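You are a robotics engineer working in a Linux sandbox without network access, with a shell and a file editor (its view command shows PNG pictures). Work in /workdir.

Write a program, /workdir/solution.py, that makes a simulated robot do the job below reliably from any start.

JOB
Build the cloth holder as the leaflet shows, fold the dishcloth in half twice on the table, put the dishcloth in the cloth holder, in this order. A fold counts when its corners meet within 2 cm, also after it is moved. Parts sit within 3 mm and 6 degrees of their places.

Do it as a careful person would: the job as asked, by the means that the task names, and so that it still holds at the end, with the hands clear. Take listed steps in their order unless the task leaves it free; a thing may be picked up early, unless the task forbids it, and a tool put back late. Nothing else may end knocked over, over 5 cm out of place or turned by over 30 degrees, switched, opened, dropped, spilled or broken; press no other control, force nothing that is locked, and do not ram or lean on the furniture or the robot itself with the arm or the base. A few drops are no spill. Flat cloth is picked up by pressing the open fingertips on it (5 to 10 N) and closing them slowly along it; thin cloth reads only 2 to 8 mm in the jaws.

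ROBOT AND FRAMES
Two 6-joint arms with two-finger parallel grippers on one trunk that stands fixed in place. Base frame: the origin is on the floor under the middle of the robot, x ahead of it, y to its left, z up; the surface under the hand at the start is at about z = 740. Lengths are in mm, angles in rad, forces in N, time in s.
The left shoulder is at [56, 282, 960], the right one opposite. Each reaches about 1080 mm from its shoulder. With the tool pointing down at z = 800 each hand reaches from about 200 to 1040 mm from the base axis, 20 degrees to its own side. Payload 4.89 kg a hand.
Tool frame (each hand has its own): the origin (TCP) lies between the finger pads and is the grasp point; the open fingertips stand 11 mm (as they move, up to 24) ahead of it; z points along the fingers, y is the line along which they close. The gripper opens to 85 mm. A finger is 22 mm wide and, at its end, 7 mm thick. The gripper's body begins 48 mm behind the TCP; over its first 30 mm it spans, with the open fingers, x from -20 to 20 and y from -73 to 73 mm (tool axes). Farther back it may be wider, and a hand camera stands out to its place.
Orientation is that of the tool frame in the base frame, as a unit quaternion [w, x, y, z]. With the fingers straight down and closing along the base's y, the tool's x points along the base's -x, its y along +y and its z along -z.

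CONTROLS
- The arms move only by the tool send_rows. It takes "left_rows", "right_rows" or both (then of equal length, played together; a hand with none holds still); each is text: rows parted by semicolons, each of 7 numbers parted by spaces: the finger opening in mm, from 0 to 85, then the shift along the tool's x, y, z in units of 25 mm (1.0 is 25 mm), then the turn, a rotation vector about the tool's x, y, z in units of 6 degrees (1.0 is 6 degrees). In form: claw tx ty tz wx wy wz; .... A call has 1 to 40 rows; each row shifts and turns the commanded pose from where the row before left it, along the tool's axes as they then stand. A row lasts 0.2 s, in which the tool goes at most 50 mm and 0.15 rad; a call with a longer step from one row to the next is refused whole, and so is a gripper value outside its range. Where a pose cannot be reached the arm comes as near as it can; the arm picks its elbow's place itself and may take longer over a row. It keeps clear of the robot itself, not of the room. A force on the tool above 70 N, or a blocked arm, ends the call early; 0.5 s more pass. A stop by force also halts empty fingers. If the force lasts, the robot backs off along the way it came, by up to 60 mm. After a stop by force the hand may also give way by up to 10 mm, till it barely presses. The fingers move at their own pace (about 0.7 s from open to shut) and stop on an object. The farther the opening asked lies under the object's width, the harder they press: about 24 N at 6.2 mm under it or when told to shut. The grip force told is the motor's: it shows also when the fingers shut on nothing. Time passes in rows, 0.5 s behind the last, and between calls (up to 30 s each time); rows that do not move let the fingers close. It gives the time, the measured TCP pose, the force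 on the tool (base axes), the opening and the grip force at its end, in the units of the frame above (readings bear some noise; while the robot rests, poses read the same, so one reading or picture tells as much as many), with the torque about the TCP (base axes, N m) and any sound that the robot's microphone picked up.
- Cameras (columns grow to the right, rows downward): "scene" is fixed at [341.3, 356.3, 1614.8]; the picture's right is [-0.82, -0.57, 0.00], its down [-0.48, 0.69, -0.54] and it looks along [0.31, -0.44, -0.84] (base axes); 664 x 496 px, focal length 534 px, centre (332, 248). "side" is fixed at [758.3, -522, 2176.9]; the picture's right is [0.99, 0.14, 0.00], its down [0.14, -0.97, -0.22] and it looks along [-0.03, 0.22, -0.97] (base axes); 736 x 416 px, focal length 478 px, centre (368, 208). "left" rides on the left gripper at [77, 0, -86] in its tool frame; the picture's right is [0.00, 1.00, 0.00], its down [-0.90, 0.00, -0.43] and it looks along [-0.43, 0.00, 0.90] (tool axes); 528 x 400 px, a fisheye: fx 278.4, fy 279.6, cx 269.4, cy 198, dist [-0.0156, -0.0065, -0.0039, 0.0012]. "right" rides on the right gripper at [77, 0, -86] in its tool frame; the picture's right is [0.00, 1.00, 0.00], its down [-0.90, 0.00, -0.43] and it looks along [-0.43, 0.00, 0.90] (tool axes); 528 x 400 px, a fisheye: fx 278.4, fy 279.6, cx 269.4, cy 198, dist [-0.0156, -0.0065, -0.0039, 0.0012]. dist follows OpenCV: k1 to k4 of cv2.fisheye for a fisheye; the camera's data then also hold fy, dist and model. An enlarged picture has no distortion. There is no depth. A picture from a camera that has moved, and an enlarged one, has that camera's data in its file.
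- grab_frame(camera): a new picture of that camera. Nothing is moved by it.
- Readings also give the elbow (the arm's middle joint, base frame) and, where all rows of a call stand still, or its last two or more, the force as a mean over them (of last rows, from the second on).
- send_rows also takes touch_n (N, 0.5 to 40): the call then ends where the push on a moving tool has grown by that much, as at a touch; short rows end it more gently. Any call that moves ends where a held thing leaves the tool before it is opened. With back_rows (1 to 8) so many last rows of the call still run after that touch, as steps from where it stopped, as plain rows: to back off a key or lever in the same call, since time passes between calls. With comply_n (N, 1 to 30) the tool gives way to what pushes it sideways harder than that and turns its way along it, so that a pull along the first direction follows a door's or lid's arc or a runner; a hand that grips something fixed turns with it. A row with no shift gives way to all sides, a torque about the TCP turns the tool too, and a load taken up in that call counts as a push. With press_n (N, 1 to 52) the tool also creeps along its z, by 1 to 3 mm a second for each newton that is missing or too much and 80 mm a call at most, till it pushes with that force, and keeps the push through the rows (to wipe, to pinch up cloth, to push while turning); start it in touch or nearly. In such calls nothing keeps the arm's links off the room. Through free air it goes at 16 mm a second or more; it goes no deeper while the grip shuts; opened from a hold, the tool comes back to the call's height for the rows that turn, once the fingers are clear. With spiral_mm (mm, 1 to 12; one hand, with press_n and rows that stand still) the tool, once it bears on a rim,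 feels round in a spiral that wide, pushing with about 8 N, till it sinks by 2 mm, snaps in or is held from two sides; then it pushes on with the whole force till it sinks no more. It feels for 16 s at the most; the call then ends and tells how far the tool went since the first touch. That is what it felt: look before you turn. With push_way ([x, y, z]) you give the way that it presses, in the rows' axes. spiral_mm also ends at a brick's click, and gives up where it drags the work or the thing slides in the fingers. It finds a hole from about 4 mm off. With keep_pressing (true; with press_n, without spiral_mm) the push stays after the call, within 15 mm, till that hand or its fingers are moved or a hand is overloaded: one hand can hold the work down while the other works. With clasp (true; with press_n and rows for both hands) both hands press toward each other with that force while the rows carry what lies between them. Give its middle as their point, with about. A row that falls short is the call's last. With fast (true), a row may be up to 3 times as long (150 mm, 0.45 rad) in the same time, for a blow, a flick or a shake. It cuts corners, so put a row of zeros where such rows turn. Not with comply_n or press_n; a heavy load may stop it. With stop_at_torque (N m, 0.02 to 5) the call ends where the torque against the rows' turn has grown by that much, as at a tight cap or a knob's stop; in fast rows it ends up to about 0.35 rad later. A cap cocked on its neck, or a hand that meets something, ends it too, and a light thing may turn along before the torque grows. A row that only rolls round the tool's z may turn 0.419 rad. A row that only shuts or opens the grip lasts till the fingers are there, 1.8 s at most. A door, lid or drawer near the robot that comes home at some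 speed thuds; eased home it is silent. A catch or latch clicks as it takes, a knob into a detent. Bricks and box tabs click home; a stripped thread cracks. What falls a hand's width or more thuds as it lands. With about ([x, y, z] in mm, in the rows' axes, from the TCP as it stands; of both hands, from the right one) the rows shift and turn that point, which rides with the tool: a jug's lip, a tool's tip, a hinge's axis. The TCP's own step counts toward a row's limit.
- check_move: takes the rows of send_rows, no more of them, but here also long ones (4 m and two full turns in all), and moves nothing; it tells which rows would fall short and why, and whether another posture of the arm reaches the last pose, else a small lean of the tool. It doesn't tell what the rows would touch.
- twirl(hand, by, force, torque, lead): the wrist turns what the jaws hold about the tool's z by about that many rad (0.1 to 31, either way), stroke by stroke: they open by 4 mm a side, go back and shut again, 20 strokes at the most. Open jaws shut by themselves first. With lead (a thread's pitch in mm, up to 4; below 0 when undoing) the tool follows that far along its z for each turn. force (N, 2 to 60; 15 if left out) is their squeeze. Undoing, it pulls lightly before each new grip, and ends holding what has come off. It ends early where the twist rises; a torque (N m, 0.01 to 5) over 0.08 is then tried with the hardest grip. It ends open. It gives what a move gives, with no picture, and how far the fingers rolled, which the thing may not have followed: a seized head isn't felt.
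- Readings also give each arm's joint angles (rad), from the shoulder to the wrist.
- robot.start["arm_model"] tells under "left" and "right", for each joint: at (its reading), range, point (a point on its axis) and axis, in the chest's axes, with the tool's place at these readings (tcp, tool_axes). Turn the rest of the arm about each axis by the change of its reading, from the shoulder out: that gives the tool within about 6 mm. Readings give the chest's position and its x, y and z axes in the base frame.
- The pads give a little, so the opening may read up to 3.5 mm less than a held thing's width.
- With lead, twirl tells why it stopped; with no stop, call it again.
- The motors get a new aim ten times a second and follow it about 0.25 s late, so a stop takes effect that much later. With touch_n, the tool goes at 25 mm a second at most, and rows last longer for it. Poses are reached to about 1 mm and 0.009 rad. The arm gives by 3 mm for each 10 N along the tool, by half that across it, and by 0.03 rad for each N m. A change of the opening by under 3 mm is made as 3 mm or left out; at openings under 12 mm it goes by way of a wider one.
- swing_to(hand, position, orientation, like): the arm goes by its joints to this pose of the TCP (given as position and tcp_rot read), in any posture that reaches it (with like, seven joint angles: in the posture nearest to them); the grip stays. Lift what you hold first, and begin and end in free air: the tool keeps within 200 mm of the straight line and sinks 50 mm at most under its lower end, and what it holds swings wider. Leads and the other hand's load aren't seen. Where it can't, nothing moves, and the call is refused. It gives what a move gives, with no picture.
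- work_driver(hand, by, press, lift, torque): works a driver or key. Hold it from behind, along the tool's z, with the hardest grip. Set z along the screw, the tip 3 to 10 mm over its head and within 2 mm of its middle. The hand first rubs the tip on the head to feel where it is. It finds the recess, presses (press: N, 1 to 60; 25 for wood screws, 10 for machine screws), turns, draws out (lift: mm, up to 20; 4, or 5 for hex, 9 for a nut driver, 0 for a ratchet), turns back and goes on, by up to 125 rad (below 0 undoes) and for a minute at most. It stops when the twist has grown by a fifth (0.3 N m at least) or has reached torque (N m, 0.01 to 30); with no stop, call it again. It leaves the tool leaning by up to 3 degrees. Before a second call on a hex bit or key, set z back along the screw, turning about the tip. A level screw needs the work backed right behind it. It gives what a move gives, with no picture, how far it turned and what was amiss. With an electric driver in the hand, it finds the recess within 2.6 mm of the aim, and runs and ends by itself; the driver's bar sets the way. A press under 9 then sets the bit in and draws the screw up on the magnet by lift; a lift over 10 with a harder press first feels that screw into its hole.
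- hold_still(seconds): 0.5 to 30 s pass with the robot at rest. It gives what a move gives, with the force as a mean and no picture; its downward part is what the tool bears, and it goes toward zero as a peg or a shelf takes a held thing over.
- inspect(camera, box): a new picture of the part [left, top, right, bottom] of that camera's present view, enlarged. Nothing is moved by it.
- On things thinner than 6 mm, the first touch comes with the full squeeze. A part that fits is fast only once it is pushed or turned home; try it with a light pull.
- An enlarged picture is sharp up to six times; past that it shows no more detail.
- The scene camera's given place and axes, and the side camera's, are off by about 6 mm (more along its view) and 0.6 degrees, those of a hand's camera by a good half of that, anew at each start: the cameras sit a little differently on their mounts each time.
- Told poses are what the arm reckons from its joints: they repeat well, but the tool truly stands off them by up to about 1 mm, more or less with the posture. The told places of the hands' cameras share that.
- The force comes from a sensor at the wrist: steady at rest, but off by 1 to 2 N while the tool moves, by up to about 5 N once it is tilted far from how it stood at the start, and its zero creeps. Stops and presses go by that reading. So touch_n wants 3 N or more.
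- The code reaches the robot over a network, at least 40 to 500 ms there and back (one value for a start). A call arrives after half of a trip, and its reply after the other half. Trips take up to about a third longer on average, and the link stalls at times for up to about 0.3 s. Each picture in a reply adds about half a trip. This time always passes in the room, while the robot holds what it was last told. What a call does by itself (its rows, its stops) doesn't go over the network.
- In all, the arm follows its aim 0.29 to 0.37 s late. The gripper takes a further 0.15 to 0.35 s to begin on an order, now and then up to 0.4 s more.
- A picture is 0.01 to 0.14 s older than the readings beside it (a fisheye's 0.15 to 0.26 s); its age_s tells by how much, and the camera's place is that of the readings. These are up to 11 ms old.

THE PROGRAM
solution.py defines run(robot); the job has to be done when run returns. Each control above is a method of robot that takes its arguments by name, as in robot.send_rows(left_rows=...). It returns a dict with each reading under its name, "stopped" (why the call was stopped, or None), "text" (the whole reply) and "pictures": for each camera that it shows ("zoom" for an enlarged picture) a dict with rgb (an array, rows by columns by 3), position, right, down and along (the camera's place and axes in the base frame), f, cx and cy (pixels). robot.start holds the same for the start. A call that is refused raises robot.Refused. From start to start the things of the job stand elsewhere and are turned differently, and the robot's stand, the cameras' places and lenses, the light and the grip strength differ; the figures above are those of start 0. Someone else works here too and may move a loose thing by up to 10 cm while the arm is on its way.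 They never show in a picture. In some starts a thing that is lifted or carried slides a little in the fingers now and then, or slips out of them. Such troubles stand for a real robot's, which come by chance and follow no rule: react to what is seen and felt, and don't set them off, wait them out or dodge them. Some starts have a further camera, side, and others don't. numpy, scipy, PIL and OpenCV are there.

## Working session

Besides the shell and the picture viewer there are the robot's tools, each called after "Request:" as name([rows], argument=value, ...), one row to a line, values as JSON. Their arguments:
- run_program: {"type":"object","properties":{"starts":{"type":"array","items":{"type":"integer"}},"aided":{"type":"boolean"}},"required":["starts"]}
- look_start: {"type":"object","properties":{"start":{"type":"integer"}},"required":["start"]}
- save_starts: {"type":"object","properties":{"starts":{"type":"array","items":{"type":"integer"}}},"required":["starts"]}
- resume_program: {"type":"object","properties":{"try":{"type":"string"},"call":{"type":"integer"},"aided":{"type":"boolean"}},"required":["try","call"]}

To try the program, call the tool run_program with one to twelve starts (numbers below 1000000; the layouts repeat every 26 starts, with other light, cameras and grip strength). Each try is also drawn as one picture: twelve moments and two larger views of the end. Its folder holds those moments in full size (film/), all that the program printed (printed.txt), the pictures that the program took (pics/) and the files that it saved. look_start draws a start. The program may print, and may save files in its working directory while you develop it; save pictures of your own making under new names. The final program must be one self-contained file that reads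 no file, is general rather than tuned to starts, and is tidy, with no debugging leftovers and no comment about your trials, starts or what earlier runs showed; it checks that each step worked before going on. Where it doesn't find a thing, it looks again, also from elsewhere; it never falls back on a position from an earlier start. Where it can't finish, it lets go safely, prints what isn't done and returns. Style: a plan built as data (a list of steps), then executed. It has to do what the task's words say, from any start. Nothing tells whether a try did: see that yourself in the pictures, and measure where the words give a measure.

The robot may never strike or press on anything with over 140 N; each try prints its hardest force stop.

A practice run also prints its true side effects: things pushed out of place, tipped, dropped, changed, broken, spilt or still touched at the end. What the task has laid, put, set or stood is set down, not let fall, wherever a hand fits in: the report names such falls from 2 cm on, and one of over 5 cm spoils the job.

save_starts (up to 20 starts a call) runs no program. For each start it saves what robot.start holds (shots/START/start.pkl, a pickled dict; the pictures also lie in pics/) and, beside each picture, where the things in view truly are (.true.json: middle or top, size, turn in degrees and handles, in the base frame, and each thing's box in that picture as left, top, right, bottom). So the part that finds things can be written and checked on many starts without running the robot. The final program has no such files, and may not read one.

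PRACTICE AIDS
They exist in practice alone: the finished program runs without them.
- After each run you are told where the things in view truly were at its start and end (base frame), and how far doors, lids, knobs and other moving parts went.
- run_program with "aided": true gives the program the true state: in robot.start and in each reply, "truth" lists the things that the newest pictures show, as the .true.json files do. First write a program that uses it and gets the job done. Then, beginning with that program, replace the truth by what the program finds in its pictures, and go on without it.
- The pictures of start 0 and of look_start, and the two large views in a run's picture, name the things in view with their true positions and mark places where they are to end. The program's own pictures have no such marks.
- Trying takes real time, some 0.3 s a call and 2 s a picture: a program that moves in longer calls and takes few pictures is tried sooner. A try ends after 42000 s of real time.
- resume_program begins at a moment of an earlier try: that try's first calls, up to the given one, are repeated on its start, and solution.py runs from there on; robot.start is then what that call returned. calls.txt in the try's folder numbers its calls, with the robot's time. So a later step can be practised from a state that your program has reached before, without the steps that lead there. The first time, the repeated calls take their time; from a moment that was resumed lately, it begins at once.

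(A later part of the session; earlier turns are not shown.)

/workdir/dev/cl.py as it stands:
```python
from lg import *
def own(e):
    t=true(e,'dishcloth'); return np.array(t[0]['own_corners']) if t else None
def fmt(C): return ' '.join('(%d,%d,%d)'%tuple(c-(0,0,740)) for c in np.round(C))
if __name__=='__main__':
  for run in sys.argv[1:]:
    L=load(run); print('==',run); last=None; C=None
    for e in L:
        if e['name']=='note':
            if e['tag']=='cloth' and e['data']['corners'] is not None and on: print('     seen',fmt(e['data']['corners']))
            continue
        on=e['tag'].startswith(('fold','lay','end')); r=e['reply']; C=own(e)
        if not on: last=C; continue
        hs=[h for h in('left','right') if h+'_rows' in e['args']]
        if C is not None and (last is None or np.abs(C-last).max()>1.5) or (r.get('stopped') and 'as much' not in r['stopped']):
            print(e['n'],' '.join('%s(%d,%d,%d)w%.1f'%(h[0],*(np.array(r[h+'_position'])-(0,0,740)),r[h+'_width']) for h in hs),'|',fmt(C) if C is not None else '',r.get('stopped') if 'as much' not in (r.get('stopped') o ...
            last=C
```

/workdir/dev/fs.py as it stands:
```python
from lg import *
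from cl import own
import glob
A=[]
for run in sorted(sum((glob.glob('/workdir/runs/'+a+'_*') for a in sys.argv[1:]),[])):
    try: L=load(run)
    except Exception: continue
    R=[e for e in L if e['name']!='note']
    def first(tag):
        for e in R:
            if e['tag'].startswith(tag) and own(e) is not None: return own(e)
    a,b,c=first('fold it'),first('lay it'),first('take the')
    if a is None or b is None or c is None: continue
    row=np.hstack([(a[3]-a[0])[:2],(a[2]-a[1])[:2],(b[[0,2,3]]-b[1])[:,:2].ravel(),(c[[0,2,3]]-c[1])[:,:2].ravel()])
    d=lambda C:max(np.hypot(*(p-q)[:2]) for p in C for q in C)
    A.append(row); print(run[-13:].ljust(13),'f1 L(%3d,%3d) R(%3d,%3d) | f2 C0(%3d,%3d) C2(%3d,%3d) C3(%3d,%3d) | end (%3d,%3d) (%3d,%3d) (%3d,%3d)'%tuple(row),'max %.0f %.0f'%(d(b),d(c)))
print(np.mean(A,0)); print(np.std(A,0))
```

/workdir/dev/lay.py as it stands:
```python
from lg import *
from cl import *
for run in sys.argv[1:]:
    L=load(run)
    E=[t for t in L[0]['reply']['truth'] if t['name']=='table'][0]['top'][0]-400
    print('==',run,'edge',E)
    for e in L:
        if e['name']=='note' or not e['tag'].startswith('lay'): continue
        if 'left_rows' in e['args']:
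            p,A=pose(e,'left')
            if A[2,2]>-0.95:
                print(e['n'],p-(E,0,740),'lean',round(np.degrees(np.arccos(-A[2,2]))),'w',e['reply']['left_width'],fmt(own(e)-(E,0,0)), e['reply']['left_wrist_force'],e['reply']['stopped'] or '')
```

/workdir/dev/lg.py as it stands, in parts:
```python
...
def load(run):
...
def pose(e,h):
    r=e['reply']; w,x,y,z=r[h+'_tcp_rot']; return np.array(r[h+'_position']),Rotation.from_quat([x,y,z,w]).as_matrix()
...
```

Request:
run_program(starts=[61,62,63,64,65,67,68,71,74,75,76,77], aided=true)

```text
start 61: the program ran to its end; ended at 674 s after 297 calls; force stops 0; side effects: none; picture: runs/031_start61/film.png
truly, at the start (base frame, mm): cloth holder middle [759.0, 161.0, 754.0], turned -79.0 degrees; corner post middle [655.0, -355.0, 784.0], turned -90.0 degrees; corner post middle [715.0, -355.0, 784.0], turned -90.0 degrees; corner post middle [775.0, -355.0, 784.0], turned -90.0 degrees; corner post middle [835.0, -355.0, 784.0], turned -90.0 degrees; holder rail middle [742.0, -557.0, 757.0], turned -113.0 degrees; holder rail middle [745.0, -470.0, 757.0], turned -90.0 degrees; holder rail middle [668.0, -405.0, 757.0], turned 89.0 degrees; dishcloth middle [756.0, -131.0, 743.0], its own corners [[601.0, 27.0, 743.0], [599.0, -275.0, 745.0], [902.0, -283.0, 743.0], [904.0, 20.0, 743.0]], 100% lying open; table top [945.0, -140.0, 740.0], turned 90.0 degrees; cloth holder top [759.0, 161.0, 754.0], turned -79.0 degrees; rail board middle [745.0, -440.0, 750.0], turned -90.0 degrees
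truly, at the end (base frame, mm): cloth holder middle [703.0, 190.0, 754.0], turned -87.0 degrees; corner post middle [801.0, 300.0, 788.0], turned -91.0 degrees; corner post middle [594.0, 288.0, 788.0], turned -88.0 degrees; corner post middle [813.0, 92.0, 788.0], turned -89.0 degrees; corner post middle [605.0, 81.0, 788.0], turned -90.0 degrees; holder rail middle [808.0, 196.0, 815.0], turned -177.0 degrees; holder rail middle [709.0, 86.0, 801.0], turned -87.0 degrees; holder rail middle [697.0, 294.0, 801.0], turned 93.0 degrees; dishcloth middle [694.0, 187.0, 767.0], its own corners [[619.0, 119.0, 775.0], [633.0, 113.0, 757.0], [631.0, 104.0, 763.0], [625.0, 110.0, 767.0]], 27% lying open; table top [945.0, -140.0, 740.0], turned 90.0 degrees; cloth holder top [703.0, 190.0, 754.0], turned -87.0 degrees
wall 1128

start 62: the program ran to its end; ended at 726 s after 347 calls; force stops 0; side effects: none; picture: runs/031_start62/film.png
truly, at the start (base frame, mm): cloth holder middle [764.0, 144.0, 754.0], turned -65.0 degrees; corner post middle [655.0, -305.0, 784.0], turned -90.0 degrees; corner post middle [715.0, -305.0, 784.0], turned -90.0 degrees; corner post middle [775.0, -305.0, 784.0], turned -90.0 degrees; corner post middle [835.0, -305.0, 784.0], turned -90.0 degrees; holder rail middle [739.0, -534.0, 753.0], turned -113.0 degrees; holder rail middle [745.0, -420.0, 757.0], turned -90.0 degrees; holder rail middle [745.0, -365.0, 757.0], turned -90.0 degrees; dishcloth middle [756.0, -80.0, 747.0], its own corners [[611.0, 78.0, 743.0], [598.0, -221.0, 745.0], [901.0, -231.0, 743.0], [902.0, 69.0, 753.0]], 100% lying open; table top [945.0, -90.0, 740.0], turned 90.0 degrees; cloth holder top [764.0, 144.0, 754.0], turned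 -65.0 degrees; rail board middle [745.0, -390.0, 750.0], turned -90.0 degrees
truly, at the end (base frame, mm): cloth holder middle [702.0, 241.0, 754.0], turned -87.0 degrees; corner post middle [801.0, 350.0, 788.0], turned -68.0 degrees; corner post middle [593.0, 339.0, 788.0], turned -93.0 degrees; corner post middle [812.0, 143.0, 788.0], turned -90.0 degrees; corner post middle [604.0, 132.0, 788.0], turned -105.0 degrees; holder rail middle [807.0, 246.0, 815.0], turned -177.0 degrees; holder rail middle [708.0, 137.0, 801.0], turned -87.0 degrees; holder rail middle [697.0, 345.0, 801.0], turned -87.0 degrees; dishcloth middle [643.0, -140.0, 752.0], its own corners [[565.0, -201.0, 760.0], [574.0, -211.0, 744.0], [575.0, -213.0, 750.0], [568.0, -218.0, 753.0]], 28% lying open; table top [945.0, -90.0, 740.0], turned 90.0 degrees; cloth holder top [702.0, 241.0, 754.0], turned -87.0 degrees; rail board middle [745.0, -390.0, 750.0], turned -90.0 degrees
set the back left post: a move was stopped in row 13 (left hand): the held thing left the tool; the commanded pose is now the measured one
set the back left post: the post is no longer where it was seen
put on the right rail: the rail was not gripped
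fold it in half again: the corners of the dishcloth do not meet
fold it in half again: the corners of the dishcloth do not meet
fold it in half again: the corners of the dishcloth do not meet
fold it in half again: the corners of the dishcloth do not meet
fold it in half again: the corners of the dishcloth do not meet
fold it in half again: the corners of the dishcloth do not meet
fold it in half again: the corners of the dishcloth do not meet
fold it in half again: the corners of the dishcloth do not meet
Not done: fold it in half again; lay it into the holder; take the hands clear
wall 1027

start 63: the program ran to its end; ended at 645 s after 287 calls; force stops 0; side effects: none; picture: runs/031_start63/film.png
truly, at the start (base frame, mm): cloth holder middle [700.0, 239.0, 754.0], turned -93.0 degrees; corner post middle [538.0, -259.0, 784.0], turned -89.0 degrees; corner post middle [598.0, -258.0, 784.0], turned -89.0 degrees; corner post middle [658.0, -257.0, 784.0], turned -89.0 degrees; corner post middle [718.0, -256.0, 784.0], turned -89.0 degrees; holder rail middle [595.0, -498.0, 747.0], turned 74.0 degrees; holder rail middle [629.0, -373.0, 757.0], turned -89.0 degrees; holder rail middle [629.0, -318.0, 757.0], turned -89.0 degrees; dishcloth middle [656.0, -31.0, 743.0], its own corners [[501.0, 127.0, 743.0], [498.0, -174.0, 745.0], [802.0, -183.0, 743.0], [803.0, 115.0, 758.0]], 100% lying open; table top [845.0, -40.0, 740.0], turned 90.0 degrees; cloth holder top [700.0, 239.0, 754.0], turned -93.0 degrees; rail board middle [629.0, -343.0, 750.0], turned -89.0 degrees; red t-shirt middle [745.0, 666.0, 742.0], its own corners (two of the hem, then the upper outer ends) [[578.0, 435.0, 742.0], [911.0, 435.0, 742.0], [997.0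, 781.0, 743.0], [493.0, 781.0, 743.0]], the middle of its top edge [745.0, 869.0, 742.0], 100% lying open
truly, at the end (base frame, mm): cloth holder middle [617.0, 290.0, 754.0], turned -89.0 degrees; corner post middle [719.0, 397.0, 788.0], turned -89.0 degrees; corner post middle [511.0, 392.0, 788.0], turned -89.0 degrees; corner post middle [724.0, 189.0, 788.0], turned -91.0 degrees; corner post middle [516.0, 183.0, 788.0], turned -91.0 degrees; holder rail middle [721.0, 293.0, 815.0], turned 2.0 degrees; holder rail middle [620.0, 186.0, 801.0], turned -89.0 degrees; holder rail middle [614.0, 394.0, 801.0], turned -89.0 degrees; dishcloth middle [611.0, 291.0, 767.0], its own corners [[531.0, 223.0, 774.0], [545.0, 221.0, 757.0], [544.0, 217.0, 762.0], [539.0, 214.0, 767.0]], 27% lying open; table top [845.0, -40.0, 740.0], turned 90.0 degrees; cloth holder top [617.0, 290.0, 754.0], turned -89.0 degrees; red t-shirt middle [745.0, 666.0, 742.0], its own corners (two of the hem, then the upper outer ends) [[578.0, 435.0, 742.0], [911.0, 435.0, 742.0], [997.0, 781.0, 743.0], [493.0, 781.0, 743.0]], the middle of its top edge [745.0, 869.0, 742.0], 100% lying open
wall 1206

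start 64: the program ran to its end; ended at 753 s after 286 calls; force stops 0; side effects: none; picture: runs/031_start64/film.png
truly, at the start (base frame, mm): cloth holder middle [681.0, 98.0, 754.0], turned -103.0 degrees; corner post middle [605.0, -355.0, 784.0], turned -90.0 degrees; corner post middle [665.0, -355.0, 784.0], turned -90.0 degrees; corner post middle [725.0, -355.0, 784.0], turned -90.0 degrees; corner post middle [785.0, -355.0, 784.0], turned -90.0 degrees; holder rail middle [667.0, -594.0, 752.0], turned 110.0 degrees; holder rail middle [695.0, -470.0, 757.0], turned -90.0 degrees; holder rail middle [695.0, -415.0, 757.0], turned -90.0 degrees; dishcloth middle [706.0, -130.0, 747.0], its own corners [[556.0, 19.0, 781.0], [549.0, -272.0, 745.0], [853.0, -280.0, 743.0], [839.0, 22.0, 743.0]], 100% lying open; table top [895.0, -140.0, 740.0], turned 90.0 degrees; cloth holder top [681.0, 98.0, 754.0], turned -103.0 degrees; rail board middle [695.0, -440.0, 750.0], turned -90.0 degrees
truly, at the end (base frame, mm): cloth holder middle [656.0, 183.0, 754.0], turned -88.0 degrees; corner post middle [757.0, 290.0, 788.0], turned -90.0 degrees; corner post middle [549.0, 284.0, 788.0], turned -90.0 degrees; corner post middle [763.0, 82.0, 788.0], turned -90.0 degrees; corner post middle [555.0, 76.0, 788.0], turned -91.0 degrees; holder rail middle [760.0, 186.0, 815.0], turned 2.0 degrees; holder rail middle [659.0, 79.0, 801.0], turned -88.0 degrees; holder rail middle [653.0, 287.0, 801.0], turned -88.0 degrees; dishcloth middle [651.0, 182.0, 767.0], its own corners [[567.0, 119.0, 773.0], [587.0, 113.0, 757.0], [586.0, 109.0, 762.0], [576.0, 107.0, 766.0]], 28% lying open; table top [895.0, -140.0, 740.0], turned 90.0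 degrees; cloth holder top [656.0, 183.0, 754.0], turned -88.0 degrees; rail board middle [695.0, -440.0, 750.0], turned -90.0 degrees; red t-shirt middle [795.0, 567.0, 742.0], its own corners (two of the hem, then the upper outer ends) [[628.0, 335.0, 742.0], [961.0, 335.0, 742.0], [1047.0, 681.0, 743.0], [542.0, 681.0, 743.0]], the middle of its top edge [795.0, 769.0, 742.0], 100% lying open
wall 1358

start 65: the program ran to its end; ended at 786 s after 307 calls; force stops 0; side effects: none; picture: runs/031_start65/film.png
truly, at the start (base frame, mm): cloth holder middle [835.0, 134.0, 754.0], turned -100.0 degrees; corner post middle [705.0, -305.0, 784.0], turned -90.0 degrees; corner post middle [765.0, -305.0, 784.0], turned -90.0 degrees; corner post middle [825.0, -305.0, 784.0], turned -90.0 degrees; corner post middle [885.0, -305.0, 784.0], turned -90.0 degrees; holder rail middle [783.0, -560.0, 747.0], turned 80.0 degrees; holder rail middle [728.0, -423.0, 757.0], turned -100.0 degrees; holder rail middle [795.0, -365.0, 757.0], turned -90.0 degrees; dishcloth middle [806.0, -80.0, 748.0], its own corners [[669.0, 80.0, 743.0], [649.0, -222.0, 745.0], [953.0, -230.0, 743.0], [953.0, 61.0, 756.0]], 100% lying open; table top [995.0, -90.0, 740.0], turned 90.0 degrees; cloth holder top [835.0, 134.0, 754.0], turned -100.0 degrees; rail board middle [795.0, -390.0, 750.0], turned -90.0 degrees
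truly, at the end (base frame, mm): cloth holder middle [745.0, 233.0, 754.0], turned -91.0 degrees; corner post middle [852.0, 335.0, 788.0], turned -90.0 degrees; corner post middle [644.0, 339.0, 788.0], turned -90.0 degrees; corner post middle [847.0, 127.0, 788.0], turned -90.0 degrees; corner post middle [639.0, 131.0, 788.0], turned -90.0 degrees; holder rail middle [850.0, 231.0, 815.0], turned -1.0 degrees; holder rail middle [743.0, 129.0, 801.0], turned -91.0 degrees; holder rail middle [748.0, 337.0, 801.0], turned -91.0 degrees; dishcloth middle [740.0, 234.0, 767.0], its own corners [[656.0, 171.0, 773.0], [675.0, 166.0, 757.0], [674.0, 158.0, 762.0], [664.0, 158.0, 766.0]], 27% lying open; table top [995.0, -90.0, 740.0], turned 90.0 degrees; cloth holder top [745.0, 233.0, 754.0], turned -91.0 degrees
wall 1343

start 67: the program ran to its end; ended at 731 s after 292 calls; force stops 0; side effects: none; picture: runs/031_start67/film.png
truly, at the start (base frame, mm): cloth holder middle [780.0, 251.0, 754.0], turned -94.0 degrees; corner post middle [655.0, -305.0, 784.0], turned -90.0 degrees; corner post middle [715.0, -305.0, 784.0], turned -90.0 degrees; corner post middle [775.0, -305.0, 784.0], turned -90.0 degrees; corner post middle [835.0, -305.0, 784.0], turned -90.0 degrees; holder rail middle [688.0, -530.0, 747.0], turned -99.0 degrees; holder rail middle [745.0, -420.0, 757.0], turned -90.0 degrees; holder rail middle [779.0, -357.0, 757.0], turned -97.0 degrees; dishcloth middle [756.0, -81.0, 743.0], its own corners [[601.0, 77.0, 743.0], [598.0, -225.0, 745.0], [902.0, -233.0, 743.0], [904.0, 69.0, 743.0]], 100% lying open; table top [945.0, -90.0, 740.0], turned 90.0 degrees; cloth holder top [780.0, 251.0, 754.0], turned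 -94.0 degrees; rail board middle [745.0, -390.0, 750.0], turned -90.0 degrees
truly, at the end (base frame, mm): cloth holder middle [699.0, 244.0, 754.0], turned -89.0 degrees; corner post middle [802.0, 350.0, 788.0], turned -91.0 degrees; corner post middle [594.0, 346.0, 788.0], turned -90.0 degrees; corner post middle [805.0, 142.0, 788.0], turned -90.0 degrees; corner post middle [597.0, 138.0, 788.0], turned -90.0 degrees; holder rail middle [804.0, 246.0, 815.0], turned -179.0 degrees; holder rail middle [701.0, 140.0, 801.0], turned -89.0 degrees; holder rail middle [698.0, 348.0, 801.0], turned -89.0 degrees; dishcloth middle [636.0, -137.0, 752.0], its own corners [[557.0, -196.0, 760.0], [566.0, -207.0, 743.0], [566.0, -208.0, 749.0], [556.0, -208.0, 752.0]], 28% lying open; table top [945.0, -90.0, 740.0], turned 90.0 degrees; cloth holder top [699.0, 244.0, 754.0], turned -89.0 degrees; rail board middle [745.0, -390.0, 750.0], turned -90.0 degrees; cloth holder leaflet middle [1069.0, -46.0, 873.0], turned -99.0 degrees
fold it in half again: the corners of the dishcloth do not meet
fold it in half again: the corners of the dishcloth do not meet
fold it in half again: the corners of the dishcloth do not meet
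fold it in half again: the corners of the dishcloth do not meet
fold it in half again: the corners of the dishcloth do not meet
fold it in half again: the corners of the dishcloth do not meet
fold it in half again: the corners of the dishcloth do not meet
fold it in half again: the corners of the dishcloth do not meet
Not done: fold it in half again; lay it into the holder; take the hands clear
wall 970

start 68: the program ran to its end; ended at 689 s after 302 calls; force stops 0; side effects: none; picture: runs/031_start68/film.png
truly, at the start (base frame, mm): cloth holder middle [649.0, 183.0, 754.0], turned -103.0 degrees; corner post middle [555.0, -355.0, 784.0], turned -90.0 degrees; corner post middle [615.0, -355.0, 784.0], turned -90.0 degrees; corner post middle [675.0, -355.0, 784.0], turned -90.0 degrees; corner post middle [735.0, -355.0, 784.0], turned -90.0 degrees; holder rail middle [604.0, -611.0, 754.0], turned -11.0 degrees; holder rail middle [591.0, -457.0, 757.0], turned 89.0 degrees; holder rail middle [645.0, -415.0, 757.0], turned -90.0 degrees; dishcloth middle [656.0, -131.0, 743.0], its own corners [[501.0, 27.0, 743.0], [498.0, -275.0, 745.0], [802.0, -283.0, 743.0], [804.0, 19.0, 743.0]], 100% lying open; table top [845.0, -140.0, 740.0], turned 90.0 degrees; cloth holder top [649.0, 183.0, 754.0], turned -103.0 degrees; rail board middle [645.0, -440.0, 750.0], turned -90.0 degrees; cloth holder leaflet middle [1001.0, -161.0, 873.0], turned -78.0 degrees
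truly, at the end (base frame, mm): cloth holder middle [609.0, 188.0, 754.0], turned -93.0 degrees; corner post middle [718.0, 287.0, 788.0], turned -89.0 degrees; corner post middle [499.0, 90.0, 788.0], turned -144.0 degrees; corner post middle [510.0, 298.0, 788.0], turned -90.0 degrees; corner post middle [707.0, 79.0, 788.0], turned -90.0 degrees; holder rail middle [713.0, 182.0, 815.0], turned -3.0 degrees; holder rail middle [603.0, 85.0, 801.0], turned 87.0 degrees; holder rail middle [614.0, 293.0, 801.0], turned -93.0 degrees; dishcloth middle [601.0, 187.0, 770.0], its own corners [[516.0, 129.0, 772.0], [546.0, 152.0, 757.0], [534.0, 120.0, 757.0], [525.0, 117.0, 760.0]], 27% lying open; table top [845.0, -140.0, 740.0], turned 90.0 degrees; cloth holder top [609.0, 188.0, 754.0], turned -93.0 degrees; rail board middle [645.0, -440.0, 750.0], turned -90.0 degrees; red t-shirt middle [745.0, 566.0, 742.0], its own corners (two of the hem, then the upper outer ends) [[578.0, 335.0, 742.0], [911.0, 335.0, 742.0], [997.0, 681.0, 743.0], [493.0, 681.0, 743.0]], the middle of its top edge [745.0, 769.0, 742.0], 100% lying open
set the front left post: a move was stopped in row 2 (right hand): the held thing left the tool; the commanded pose is now the measured one
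wall 1079

start 71: the program ran to its end; ended at 776 s after 359 calls; force stops 0; side effects: none; picture: runs/031_start71/film.png
truly, at the start (base frame, mm): cloth holder middle [827.0, 192.0, 754.0], turned -56.0 degrees; corner post middle [687.0, -307.0, 784.0], turned -95.0 degrees; corner post middle [747.0, -313.0, 784.0], turned -95.0 degrees; corner post middle [807.0, -318.0, 784.0], turned -95.0 degrees; corner post middle [867.0, -323.0, 784.0], turned -95.0 degrees; holder rail middle [729.0, -557.0, 753.0], turned -123.0 degrees; holder rail middle [767.0, -430.0, 757.0], turned -95.0 degrees; holder rail middle [647.0, -262.0, 756.0], turned 2.0 degrees; dishcloth middle [805.0, -80.0, 745.0], its own corners [[657.0, 80.0, 743.0], [655.0, -219.0, 759.0], [952.0, -231.0, 743.0], [947.0, 72.0, 743.0]], 100% lying open; table top [995.0, -90.0, 740.0], turned 90.0 degrees; cloth holder top [827.0, 192.0, 754.0], turned -56.0 degrees; rail board middle [770.0, -400.0, 750.0], turned -95.0 degrees
truly, at the end (base frame, mm): cloth holder middle [749.0, 237.0, 754.0], turned -89.0 degrees; corner post middle [850.0, 343.0, 788.0], turned -97.0 degrees; corner post middle [643.0, 339.0, 788.0], turned -97.0 degrees; corner post middle [855.0, 135.0, 788.0], turned -97.0 degrees; corner post middle [647.0, 130.0, 788.0], turned -97.0 degrees; holder rail middle [852.0, 239.0, 815.0], turned -179.0 degrees; holder rail middle [751.0, 133.0, 801.0], turned -89.0 degrees; holder rail middle [747.0, 341.0, 801.0], turned 91.0 degrees; dishcloth middle [743.0, 235.0, 767.0], its own corners [[662.0, 170.0, 773.0], [683.0, 164.0, 757.0], [681.0, 157.0, 762.0], [671.0, 156.0, 766.0]], 28% lying open; table top [995.0, -90.0, 740.0],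 turned 90.0 degrees; cloth holder top [749.0, 237.0, 754.0], turned -89.0 degrees
put on the right rail: the rail was not gripped
wall 1532

start 74: the program ran to its end; ended at 594 s after 289 calls; force stops 0; side effects: none; picture: runs/031_start74/film.png
truly, at the start (base frame, mm): cloth holder middle [775.0, 301.0, 754.0], turned -87.0 degrees; corner post middle [705.0, -255.0, 784.0], turned -90.0 degrees; corner post middle [765.0, -255.0, 784.0], turned -90.0 degrees; corner post middle [825.0, -255.0, 784.0], turned -90.0 degrees; corner post middle [885.0, -255.0, 784.0], turned -90.0 degrees; holder rail middle [743.0, -509.0, 754.0], turned 173.0 degrees; holder rail middle [795.0, -370.0, 757.0], turned -90.0 degrees; holder rail middle [795.0, -315.0, 757.0], turned -90.0 degrees; dishcloth middle [806.0, -31.0, 743.0], its own corners [[651.0, 127.0, 743.0], [648.0, -175.0, 745.0], [952.0, -183.0, 743.0], [954.0, 119.0, 743.0]], 100% lying open; table top [995.0, -40.0, 740.0], turned 90.0 degrees; cloth holder top [775.0, 301.0, 754.0], turned -87.0 degrees; rail board middle [795.0, -340.0, 750.0], turned -90.0 degrees
truly, at the end (base frame, mm): cloth holder middle [756.0, 297.0, 754.0], turned -92.0 degrees; corner post middle [863.0, 398.0, 788.0], turned -90.0 degrees; corner post middle [655.0, 404.0, 788.0], turned -90.0 degrees; corner post middle [856.0, 190.0, 788.0], turned -90.0 degrees; corner post middle [648.0, 197.0, 788.0], turned -90.0 degrees; holder rail middle [860.0, 293.0, 815.0], turned 178.0 degrees; holder rail middle [752.0, 194.0, 801.0], turned -92.0 degrees; holder rail middle [759.0, 401.0, 801.0], turned -92.0 degrees; dishcloth middle [686.0, -86.0, 752.0], its own corners [[604.0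, -144.0, 760.0], [616.0, -156.0, 743.0], [618.0, -157.0, 749.0], [607.0, -157.0, 752.0]], 29% lying open; table top [995.0, -40.0, 740.0], turned 90.0 degrees; cloth holder top [756.0, 297.0, 754.0], turned -92.0 degrees; rail board middle [795.0, -340.0, 750.0], turned -90.0 degrees
fold it in half again: the corners of the dishcloth do not meet
fold it in half again: the corners of the dishcloth do not meet
fold it in half again: the corners of the dishcloth do not meet
fold it in half again: the corners of the dishcloth do not meet
fold it in half again: the corners of the dishcloth do not meet
fold it in half again: the corners of the dishcloth do not meet
fold it in half again: the corners of the dishcloth do not meet
fold it in half again: the corners of the dishcloth do not meet
Not done: fold it in half again; lay it into the holder; take the hands clear
wall 837

start 75: the program ran to its end; ended at 673 s after 290 calls; force stops 0; side effects: none; picture: runs/031_start75/film.png
truly, at the start (base frame, mm): cloth holder middle [680.0, 167.0, 754.0], turned -72.0 degrees; corner post middle [555.0, -255.0, 784.0], turned -90.0 degrees; corner post middle [615.0, -255.0, 784.0], turned -90.0 degrees; corner post middle [675.0, -255.0, 784.0], turned -90.0 degrees; corner post middle [735.0, -255.0, 784.0], turned -90.0 degrees; holder rail middle [584.0, -484.0, 747.0], turned -89.0 degrees; holder rail middle [645.0, -370.0, 757.0], turned -90.0 degrees; holder rail middle [645.0, -315.0, 757.0], turned -90.0 degrees; dishcloth middle [656.0, -30.0, 748.0], its own corners [[508.0, 126.0, 743.0], [498.0, -170.0, 745.0], [800.0, -181.0, 743.0], [799.0, 114.0, 775.0]], 100% lying open; table top [845.0, -40.0, 740.0], turned 90.0 degrees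; cloth holder top [680.0, 167.0, 754.0], turned -72.0 degrees; rail board middle [645.0, -340.0, 750.0], turned -90.0 degrees; red t-shirt middle [745.0, 666.0, 742.0], its own corners (two of the hem, then the upper outer ends) [[578.0, 435.0, 742.0], [911.0, 435.0, 742.0], [997.0, 781.0, 743.0], [493.0, 781.0, 743.0]], the middle of its top edge [745.0, 869.0, 742.0], 100% lying open
truly, at the end (base frame, mm): cloth holder middle [607.0, 289.0, 754.0], turned -92.0 degrees; corner post middle [714.0, 390.0, 788.0], turned -90.0 degrees; corner post middle [506.0, 396.0, 788.0], turned -90.0 degrees; corner post middle [708.0, 182.0, 788.0], turned -91.0 degrees; corner post middle [500.0, 188.0, 788.0], turned -90.0 degrees; holder rail middle [712.0, 286.0, 815.0], turned 178.0 degrees; holder rail middle [604.0, 185.0, 801.0], turned -92.0 degrees; holder rail middle [610.0, 393.0, 801.0], turned -92.0 degrees; dishcloth middle [604.0, 293.0, 768.0], its own corners [[519.0, 228.0, 773.0], [543.0, 221.0, 757.0], [536.0, 221.0, 762.0], [533.0, 217.0, 767.0]], 26% lying open; table top [845.0, -40.0, 740.0], turned 90.0 degrees; cloth holder top [607.0, 289.0, 754.0], turned -92.0 degrees; red t-shirt middle [745.0, 666.0, 742.0], its own corners (two of the hem, then the upper outer ends) [[578.0, 435.0, 742.0], [911.0, 435.0, 742.0], [997.0, 781.0, 743.0], [493.0, 781.0, 743.0]], the middle of its top edge [745.0, 869.0, 742.0], 100% lying open
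wall 1237

start 76: the program ran to its end; ended at 645 s after 279 calls; force stops 0; side effects: none; picture: runs/031_start76/film.png
truly, at the start (base frame, mm): cloth holder middle [776.0, 119.0, 754.0], turned -91.0 degrees; corner post middle [590.0, -413.0, 784.0], turned -87.0 degrees; corner post middle [650.0, -410.0, 784.0], turned -87.0 degrees; corner post middle [710.0, -407.0, 784.0], turned -87.0 degrees; corner post middle [770.0, -404.0, 784.0], turned -87.0 degrees; holder rail middle [603.0, -600.0, 757.0], turned -68.0 degrees; holder rail middle [686.0, -523.0, 757.0], turned -87.0 degrees; holder rail middle [683.0, -468.0, 757.0], turned -87.0 degrees; dishcloth middle [706.0, -181.0, 743.0], its own corners [[551.0, -22.0, 743.0], [548.0, -324.0, 745.0], [852.0, -333.0, 743.0], [854.0, -31.0, 743.0]], 100% lying open; table top [895.0, -190.0, 740.0], turned 90.0 degrees; cloth holder top [776.0, 119.0, 754.0], turned -91.0 degrees; rail board middle [684.0, -493.0, 750.0], turned -87.0 degrees
truly, at the end (base frame, mm): cloth holder middle [654.0, 145.0, 754.0], turned -88.0 degrees; corner post middle [755.0, 252.0, 788.0], turned -78.0 degrees; corner post middle [547.0, 246.0, 788.0], turned -77.0 degrees; corner post middle [761.0, 44.0, 788.0], turned -87.0 degrees; corner post middle [554.0, 38.0, 788.0], turned -87.0 degrees; holder rail middle [758.0, 148.0, 815.0], turned -178.0 degrees; holder rail middle [657.0, 41.0, 801.0], turned -88.0 degrees; holder rail middle [652.0, 249.0, 801.0], turned -88.0 degrees; dishcloth middle [587.0, -238.0, 752.0], its own corners [[504.0, -298.0, 759.0], [515.0, -307.0, 743.0], [517.0, -308.0, 749.0], [509.0, -309.0, 753.0]], 28% lying open; table top [895.0, -190.0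, 740.0], turned 90.0 degrees; cloth holder top [654.0, 145.0, 754.0], turned -88.0 degrees; rail board middle [684.0, -493.0, 750.0], turned -87.0 degrees
fold it in half again: the corners of the dishcloth do not meet
fold it in half again: the corners of the dishcloth do not meet
fold it in half again: the corners of the dishcloth do not meet
fold it in half again: the corners of the dishcloth do not meet
fold it in half again: the corners of the dishcloth do not meet
fold it in half again: the corners of the dishcloth do not meet
fold it in half again: the corners of the dishcloth do not meet
fold it in half again: the corners of the dishcloth do not meet
Not done: fold it in half again; lay it into the holder; take the hands clear
wall 1049

start 77: the program ran to its end; ended at 727 s after 332 calls; force stops 0; side effects: none; picture: runs/031_start77/film.png
truly, at the start (base frame, mm): cloth holder middle [747.0, 172.0, 754.0], turned -84.0 degrees; corner post middle [655.0, -355.0, 784.0], turned -90.0 degrees; corner post middle [715.0, -355.0, 784.0], turned -90.0 degrees; corner post middle [775.0, -355.0, 784.0], turned -90.0 degrees; corner post middle [835.0, -355.0, 784.0], turned -90.0 degrees; holder rail middle [745.0, -606.0, 752.0], turned 116.0 degrees; holder rail middle [745.0, -470.0, 757.0], turned -90.0 degrees; holder rail middle [745.0, -415.0, 757.0], turned -90.0 degrees; dishcloth middle [756.0, -131.0, 743.0], its own corners [[601.0, 27.0, 743.0], [598.0, -275.0, 745.0], [902.0, -283.0, 743.0], [904.0, 19.0, 743.0]], 100% lying open; table top [945.0, -140.0, 740.0], turned 90.0 degrees; cloth holder top [747.0, 172.0, 754.0], turned -84.0 degrees; rail board middle [745.0, -440.0, 750.0], turned -90.0 degrees
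truly, at the end (base frame, mm): cloth holder middle [694.0, 188.0, 754.0], turned -89.0 degrees; corner post middle [796.0, 295.0, 788.0], turned -90.0 degrees; corner post middle [588.0, 290.0, 788.0], turned -90.0 degrees; corner post middle [800.0, 87.0, 788.0], turned -91.0 degrees; corner post middle [593.0, 82.0, 788.0], turned -91.0 degrees; holder rail middle [798.0, 190.0, 815.0], turned 1.0 degrees; holder rail middle [697.0, 84.0, 801.0], turned -89.0 degrees; holder rail middle [692.0, 292.0, 801.0], turned -89.0 degrees; dishcloth middle [691.0, 187.0, 768.0], its own corners [[610.0, 122.0, 773.0], [631.0, 114.0, 757.0], [627.0, 110.0, 763.0], [619.0, 111.0, 767.0]], 27% lying open; table top [945.0, -140.0, 740.0], turned 90.0 degrees; cloth holder top [694.0, 188.0, 754.0], turned -89.0 degrees
wall 1183
```

```bash
cd /workdir/dev; python3 fs.py 031; python3 lay.py 031_start64 031_start68 031_start75 031_start61 | cut -c1-130; python3 cl.py 031_start74 | head -16;  python3 cl.py 031_start64 | head -22
```

```text
s/031_start61 f1 L( -3,-11) R(  3, -5) | f2 C0( 10,  7) C2(  2, -5) C3(  4,  0) | end (-14,  6) ( -2, -9) ( -8, -3) max 14 19
s/031_start63 f1 L( -3,-11) R(  1, -3) | f2 C0( -2,  0) C2(  0, -3) C3( -4, -6) | end (-14,  2) ( -1, -4) ( -6, -7) max 7 14
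s/031_start64 f1 L( -1, -9) R(  2, -2) | f2 C0( -8,  5) C2(  1, -3) C3( -6, -4) | end (-20,  6) ( -1, -4) (-11, -6) max 12 21
s/031_start65 f1 L( -1,-10) R(  4, -6) | f2 C0( -6,  5) C2(  2, -5) C3( -4, -6) | end (-19,  5) ( -1, -8) (-11, -8) max 13 22
s/031_start68 f1 L(  3,-10) R(  4, -2) | f2 C0( -6,  9) C2(  3, -2) C3( -3, -3) | end (-30,-23) (-12,-32) (-21,-35) max 14 41
s/031_start71 f1 L( -1,-10) R(  0, -3) | f2 C0( -9,  8) C2(  0, -4) C3( -8, -4) | end (-21,  6) ( -2, -7) (-12, -8) max 15 23
s/031_start75 f1 L(  8, -8) R(  5,  3) | f2 C0( -7,  6) C2(  3,  3) C3(  1, -1) | end (-24,  7) ( -7,  0) (-10, -4) max 11 25
s/031_start77 f1 L(  0,-10) R(  4,  0) | f2 C0( -1,  6) C2(  1, -2) C3(  0, -3) | end (-21,  8) ( -4, -4) (-12, -3) max 9 22
[  0.2  -9.9   2.9  -2.2  -3.6   5.8   1.5  -2.6  -2.5  -3.4 -20.4   2.1  -3.8  -8.5 -11.4  -9.2]
[3.4 0.9 1.6 2.6 5.8 2.5 1.1 2.4 3.7 2.  4.9 9.6 3.7 9.3 4.1 9.9]
== 031_start64 edge 495.0
274 [ -22.4 -150.8   14.5] lean 46 w 80.3 (-17,-204,20) (-9,-208,2) (-7,-210,8) (-15,-213,12) [-0.2, 1.1, 1.9] 
275 [   1.3 -151.6   14.7] lean 46 w 80.3 (-17,-204,20) (-9,-208,2) (-7,-210,8) (-15,-213,12) [-0.9, 0.7, 1.7] 
276 [   1.8 -152.4   14.8] lean 46 w 66.3 (-17,-204,20) (-9,-208,2) (-7,-210,8) (-15,-213,12) [-0.8, 0.5, 1.6] 
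277 [  -5.6 -151.7   27. ] lean 46 w 66.3 (-17,-204,20) (-9,-208,2) (-7,-210,8) (-15,-213,12) [-0.8, 0.5, 1.6] 
278 [  -6.  -152.2   28.1] lean 45 w 9.0 (-15,-201,35) (-13,-202,7) (-11,-208,13) (-17,-210,22) [-2.0, 0.8, 4.1] 
279 [215.8 170.3 221. ] lean 45 w 9.0 (212,120,232) (203,127,200) (207,118,202) (208,112,217) [-0.7, 0.3, 1.5] 
280 [ 93.4 165.4  46.4] lean 45 w 9.0 (87,116,54) (92,115,22) (92,109,29) (85,107,38) [-0.2, 0.8, 2.9] 
281 [108.3 166.1  60.4] lean 45 w 50.3 (80,120,48) (91,115,21) (92,110,27) (82,110,35) [-1.1, 0.1, 1.6] 
282 [ 57.8 165.   92.2] lean 45 w 50.3 (72,119,33) (92,113,17) (91,109,22) (81,107,26) [-0.2, 0.5, 2.0] 
== 031_start68 edge 445.0
290 [ -23.  -145.9   16. ] lean 45 w 80.4 (-27,-198,16) (-20,-207,-1) (-17,-208,6) (-23,-210,11) [-0.6, -0.5, 0.3] 
291 [  -0.1 -144.6   15.6] lean 45 w 80.4 (-27,-198,16) (-20,-207,-1) (-17,-208,6) (-23,-210,11) [-0.9, -0.4, 0.2] 
292 [   0.  -144.6   15.6] lean 45 w 66.4 (-27,-198,16) (-20,-207,-1) (-17,-208,6) (-23,-210,11) [-0.7, -0.3, 0.0] 
293 [  -5.3 -144.8   26.5] lean 45 w 66.4 (-27,-198,16) (-20,-207,-1) (-17,-208,6) (-23,-210,11) [0.2, -0.4, -0.3] 
294 [  -5.6 -145.4   29. ] lean 45 w 9.2 (-21,-196,36) (-21,-200,11) (-18,-205,17) (-23,-206,24) [-1.4, 0.1, 4.4] 
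295 [217.1 168.7 219.5] lean 45 w 8.8 (201,117,228) (190,126,196) (193,117,198) (192,112,206) [-0.5, -0.6, -0.7] 
296 [ 96.3 176.8  46.8] lean 46 w 8.8 (82,126,58) (102,153,16) (90,117,24) (79,118,31) [0.5, 0.5, 3.4] 
297 [111.  176.2  59.9] lean 45 w 50.0 (76,128,46) (101,152,17) (90,118,21) (81,117,27) [-0.7, -0.3, -0.1] 
298 [ 60.6 179.9  91.3] lean 45 w 50.0 (71,129,32) (101,152,17) (89,120,17) (80,117,20) [0.1, -0.8, -0.3] 
== 031_start75 edge 445.0
278 [-21.9 -47.8  14.7] lean 45 w 80.4 (-17,-99,21) (-9,-105,3) (-6,-102,9) (-8,-106,15) [-1.1, 0.7, 0.5] 
279 [  1.2 -46.4  15.2] lean 45 w 80.4 (-17,-99,21) (-9,-105,3) (-6,-102,9) (-8,-106,15) [-1.5, -0.2, 0.4] 
280 [  1.2 -46.4  15.2] lean 45 w 66.4 (-17,-99,21) (-9,-105,3) (-6,-102,9) (-8,-106,15) [-1.8, -0.3, 0.1] 
281 [ -6.6 -47.4  27.2] lean 45 w 66.4 (-17,-99,21) (-9,-105,3) (-6,-102,9) (-8,-106,15) [-1.3, 0.2, -0.4] 
282 [ -6.9 -47.5  28.8] lean 45 w 8.8 (-7,-95,46) (-17,-98,10) (-12,-100,16) (-13,-102,23) [-2.3, 0.1, 4.1] 
283 [215.1 272.4 219.9] lean 45 w 8.4 (216,225,237) (203,223,205) (208,220,207) (209,216,215) [-1.5, 0.0, 0.0] 
284 [ 95.4 275.6  46.8] lean 45 w 8.4 (95,228,63) (97,222,19) (92,222,30) (91,219,40) [-0.8, 0.3, 1.2] 
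285 [110.1 275.2  60.7] lean 45 w 50.4 (84,226,53) (97,222,20) (93,222,30) (90,219,37) [-1.3, -0.1, 0.3] 
286 [ 59.9 277.   92.2] lean 45 w 50.4 (74,228,33) (98,221,17) (91,221,22) (88,217,27) [-1.4, 0.2, 0.3] 
== 031_start61 edge 545.0
285 [ -22.  -141.7   15.4] lean 45 w 80.3 (-21,-195,19) (-26,-202,-7) (-25,-208,1) (-24,-202,8) [-3.3, -0.6, 1.5] 
286 [   0.8 -141.9   14.7] lean 45 w 80.3 (-21,-195,19) (-26,-202,-7) (-25,-208,1) (-24,-202,8) [-3.5, -1.5, 1.4] 
287 [   0.7 -142.    14.8] lean 45 w 66.3 (-21,-195,19) (-26,-202,-7) (-25,-208,1) (-24,-202,8) [-3.6, -1.7, 2.0] 
288 [  -5.3 -141.2   26.6] lean 45 w 66.3 (-21,-195,21) (-27,-202,-4) (-26,-208,3) (-24,-202,9) [-3.6, -0.3, 2.0] 
289 [  -5.7 -141.5   28.5] lean 45 w 9.9 (-11,-195,38) (-24,-194,13) (-23,-204,19) (-21,-199,25) [-5.2, -0.6, 4.9] 
290 [214.8 178.2 219.8] lean 45 w 9.9 (216,124,233) (192,131,203) (195,120,202) (203,119,217) [-3.3, -1.8, 0.7] 
291 [ 92.8 172.1  46.5] lean 45 w 9.9 (93,118,58) (89,115,27) (87,106,36) (83,112,42) [-3.5, -1.7, 2.4] 
292 [106.7 172.6  59.6] lean 45 w 49.9 (83,119,52) (89,115,25) (86,106,31) (82,112,38) [-4.0, -1.0, 0.9] 
293 [ 56.9 170.   91.9] lean 45 w 49.9 (74,119,35) (88,113,17) (86,104,23) (80,110,27) [-2.3, -1.2, 1.2] 
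== 031_start74
     seen (649,127,5) (646,-177,5) (955,-185,5) (958,121,5)
245 r(646,-24,19)w70.6 | (604,126,3) (603,-176,5) (907,-183,3) (908,119,3) 
     seen (602,126,5) (601,-177,5) (909,-185,5) (912,120,5)
251 r(640,-25,20)w69.8 | (597,125,3) (597,-177,5) (901,-182,3) (901,119,3) 
     seen (595,126,5) (595,-178,5) (903,-184,5) (904,121,5)
258 l(886,96,26)w6.5 r(885,-160,27)w7.2 | (616,126,3) (616,-177,5) (889,-182,2) (888,116,4) 
259 l(636,93,37)w4.0 r(647,-155,38)w6.1 | (616,126,3) (616,-177,5) (664,-177,20) (651,112,19) 
260 l(636,93,37)w29.9 r(647,-154,37)w29.9 | (616,126,3) (616,-177,5) (668,-165,29) (626,112,36) 
261 l(583,95,103)w29.9 r(594,-155,104)w29.9 | (616,126,3) (616,-177,4) (619,-178,17) (617,116,12) 
     seen (616,116,14) (618,-179,14) (771,-189,14) (771,120,14)
     seen (615,116,14) (617,-179,14) (770,-189,14) (771,120,14)
269 r(690,98,29)w11.2 | (638,140,15) (616,-159,4) (619,-160,17) (631,130,28) 
270 r(680,-124,45)w8.3 | (629,-91,65) (617,-156,4) (619,-157,16) (625,-111,70) 
271 r(680,-125,44)w35.6 | (606,-142,31) (617,-156,4) (618,-157,14) (610,-156,27) 
272 r(681,-178,112)w35.6 | (604,-144,20) (616,-156,3) (618,-157,9) (607,-157,12) 
== 031_start64
     seen (553,30,5) (547,-270,5) (856,-282,5) (855,22,5)
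235 r(542,-137,19)w70.6 | (502,14,3) (504,-288,5) (808,-289,3) (806,10,3) 
     seen (500,14,5) (502,-290,5) (811,-290,5) (809,12,5)
243 l(790,-13,26)w4.3 r(792,-266,27)w4.3 | (520,15,3) (522,-287,5) (794,-288,3) (792,8,7) 
244 l(541,-16,37)w3.9 r(554,-266,38)w3.9 | (520,15,3) (522,-287,5) (569,-288,20) (552,4,23) 
245 l(541,-16,37)w30.0 r(554,-266,37)w30.4 | (520,15,3) (522,-287,5) (536,-285,42) (530,2,35) 
246 l(488,-16,103)w30.0 r(502,-266,104)w30.4 | (520,15,3) (522,-288,3) (524,-290,11) (519,6,12) 
     seen (517,6,14) (523,-291,14) (678,-297,14) (674,11,14)
     seen (518,5,14) (522,-291,14) (678,-297,14) (674,11,14)
254 r(590,-10,29)w10.1 | (541,27,9) (521,-268,3) (522,-270,11) (534,21,18) 
255 r(584,-236,46)w9.4 | (532,-192,48) (521,-265,4) (523,-268,10) (527,-219,64) 
256 r(584,-236,46)w35.1 | (515,-257,34) (521,-266,4) (523,-268,10) (517,-267,28) 
257 r(587,-289,112)w35.1 | (513,-260,21) (521,-265,3) (522,-268,9) (515,-269,13) 
     seen (529,-115,25) (511,-262,25) (670,-266,25) (667,-128,25)
     seen (529,-115,25) (511,-262,25) (670,-266,25) (667,-127,25)
265 r(590,-197,30)w70.6 | (515,-260,22) (521,-265,3) (523,-268,9) (515,-269,13) 
267 r(546,-131,30)w70.6 | (479,-204,21) (487,-208,3) (489,-210,8) (482,-212,13) 
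269 r(590,-135,235)w69.8 | (478,-204,20) (486,-208,2) (488,-210,8) (480,-213,12) 
     seen (476,-57,25) (475,-206,25) (633,-191,25) (615,-54,25)
278 l(489,-152,28)w9.0 | (480,-201,35) (482,-202,7) (484,-208,13) (478,-210,22) 
279 l(710,170,221)w9.0 | (707,120,232) (698,127,200) (702,118,202) (703,112,217) 
```

```bash
cd /workdir/dev; cat > f2.py <<'EOF'
from lg import *
from cl import own
import glob
for run in sorted(sum((glob.glob('/workdir/runs/'+a+'_*') for a in sys.argv[1:]),[])):
    try: L=load(run)
    except Exception: continue
    R=[e for e in L if e['name']!='note' and e['tag'].startswith('fold it')]
    i=[k for k,e in enumerate(R) if 'press_n' in e['args']]
    if not i: continue
    i=i[0]; b=own(R[0]); P=[pose(e,'right')[0] for e in R[i-1:i+4]]; C=[own(e) for e in R[i:i+4]]
    seen=[e['data']['corners'] for e in L if e['name']=='note' and e['tag']=='cloth' and e['n']>R[i]['n']][0]
    sides=np.hypot(*(seen-np.roll(seen,-1,0)).T[:2])
    print(run[-11:],'pinch-C0',(P[1]-b[0])[:2],'w %4.1f %4.1f'%(R[i]['reply']['right_width'],R[i+1]['reply']['right_width']),'hand dx %5.1f'%(P[2][0]-P[1][0]),'C0 rel hand x',np.array([c[0,0]-p[0] for c,p in zip(C,P[1:4]+[P[3]])])-(b[0,0]-P[1][0]),'C0-C1',(C[3][0]-C[3][1])[:2],'sides',sides)
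EOF
python3 f2.py 029 030 031
```

```text
029_start52 pinch-C0 [ 69.8 -26.6] w  8.5  6.8 hand dx  -0.7 C0 rel hand x [19.   5.7  4.6  7.6] C0-C1 [10. -1.] sides [152.7 146.3 134.7 141.1]
029_start53 pinch-C0 [ 65.2 -28.8] w  7.6  6.8 hand dx   4.7 C0 rel hand x [19.   6.3  7.4  7.4] C0-C1 [14. -1.] sides [151.4 147.8 134.8 140.8]
029_start55 pinch-C0 [ 68.  -26.2] w 10.5  8.0 hand dx   0.8 C0 rel hand x [19.  17.2  5.3  4.3] C0-C1 [6. 4.] sides [148.5 147.  133.6 134.8]
029_start56 pinch-C0 [ 66.  -24.5] w 11.1 11.1 hand dx   0.4 C0 rel hand x [15.  14.6  5.6  4.6] C0-C1 [6. 8.] sides [147.  150.1 134.4 142.8]
029_start57 pinch-C0 [ 68.  -26.1] w 10.8  8.8 hand dx   2.4 C0 rel hand x [18.  11.6  5.7  5.7] C0-C1 [7. 4.] sides [149.5 149.3 133.2 142.5]
029_start58 pinch-C0 [ 66.6 -25.8] w  6.5  6.0 hand dx   6.0 C0 rel hand x [18.  5.  8.  8.] C0-C1 [14.  0.] sides [149.9 149.  133.6 141.9]
029_start59 pinch-C0 [ 67.5 -26.9] w 10.7  9.3 hand dx  -1.0 C0 rel hand x [25.  12.   6.1  5.1] C0-C1 [8. 7.] sides [147.5 146.2 135.1 143.1]
029_start60 pinch-C0 [ 67.2 -26. ] w 10.1  6.7 hand dx   1.7 C0 rel hand x [18.   5.3  8.5  7.5] C0-C1 [10.  2.] sides [148.3 147.3 133.7 134.1]
030_start53 pinch-C0 [ 69.2 -26.2] w 10.1  6.8 hand dx   2.3 C0 rel hand x [18.   4.7  2.6  6.6] C0-C1 [9. 3.] sides [148.3 150.8 133.  138.2]
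030_start55 pinch-C0 [ 52.  -28.7] w  6.3  6.3 hand dx   5.7 C0 rel hand x [10.   5.3  6.4  7.4] C0-C1 [23. -1.] sides [147.4 140.4 136.9 139. ]
031_start61 pinch-C0 [ 67.2 -28. ] w 11.5  6.8 hand dx  -2.9 C0 rel hand x [25.  10.9  7.   9. ] C0-C1 [10.  7.] sides [147.2 140.4 133.5 142.4]
031_start62 pinch-C0 [ 73.2 -23.6] w  8.0  7.2 hand dx  -2.8 C0 rel hand x [20.  13.8  1.9  0.9] C0-C1 [-9. 10.] sides [145.  162.3 146.4 139.7]
031_start63 pinch-C0 [ 68.4 -25.8] w  7.8  6.8 hand dx  -8.3 C0 rel hand x [18.   5.3  2.5  1.5] C0-C1 [-2.  0.] sides [151.4 153.  138.2 138.3]
031_start64 pinch-C0 [ 70.7 -25.2] w 10.1  9.4 hand dx  -5.9 C0 rel hand x [21.  17.9  0.8 -1.2] C0-C1 [-8.  5.] sides [148.  159.  138.7 139.3]
031_start65 pinch-C0 [ 72.9 -25.7] w 12.3 11.2 hand dx   1.2 C0 rel hand x [19.  10.8  0.9 -0.1] C0-C1 [-6.  5.] sides [148.5 156.6 144.5 139.4]
031_start67 pinch-C0 [ 72.6 -24.7] w  8.7  7.5 hand dx -10.9 C0 rel hand x [23.  20.9  6.7 -0.3] C0-C1 [-9. 11.] sides [146.  162.6 146.5 140.1]
031_start68 pinch-C0 [ 75.1 -24.6] w 11.1  8.4 hand dx  -2.4 C0 rel hand x [18.  18.4  6.4  1.4] C0-C1 [-6.  9.] sides [156.1 147.8 143.7 142.8]
031_start71 pinch-C0 [ 73.2 -25.3] w 10.8  8.1 hand dx  -5.5 C0 rel hand x [23.  23.5  0.3 -0.7] C0-C1 [-9.  8.] sides [146.5 158.5 142.8 138.4]
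031_start74 pinch-C0 [ 74.1 -27.8] w 11.2  8.3 hand dx -10.0 C0 rel hand x [22.  23.  -0.2 -2.2] C0-C1 [-12.  12.] sides [145.4 163.5 141.3 138.7]
031_start75 pinch-C0 [ 79.6 -18.2] w  7.6  6.8 hand dx   8.9 C0 rel hand x [22.   8.1  3.4  5.4] C0-C1 [-7.  6.] sides [148.  156.8 134.6 147.5]
031_start76 pinch-C0 [ 73.  -26.8] w 10.4  9.2 hand dx -11.5 C0 rel hand x [20.  14.5 -0.6 -3.6] C0-C1 [-11.   9.] sides [147.7 164.1 140.9 141.7]
031_start77 pinch-C0 [ 70.4 -25.4] w 10.9  7.6 hand dx  -4.0 C0 rel hand x [18. 12.  6.  4.] C0-C1 [-1.  6.] sides [147.5 148.7 135.8 141.4]
```

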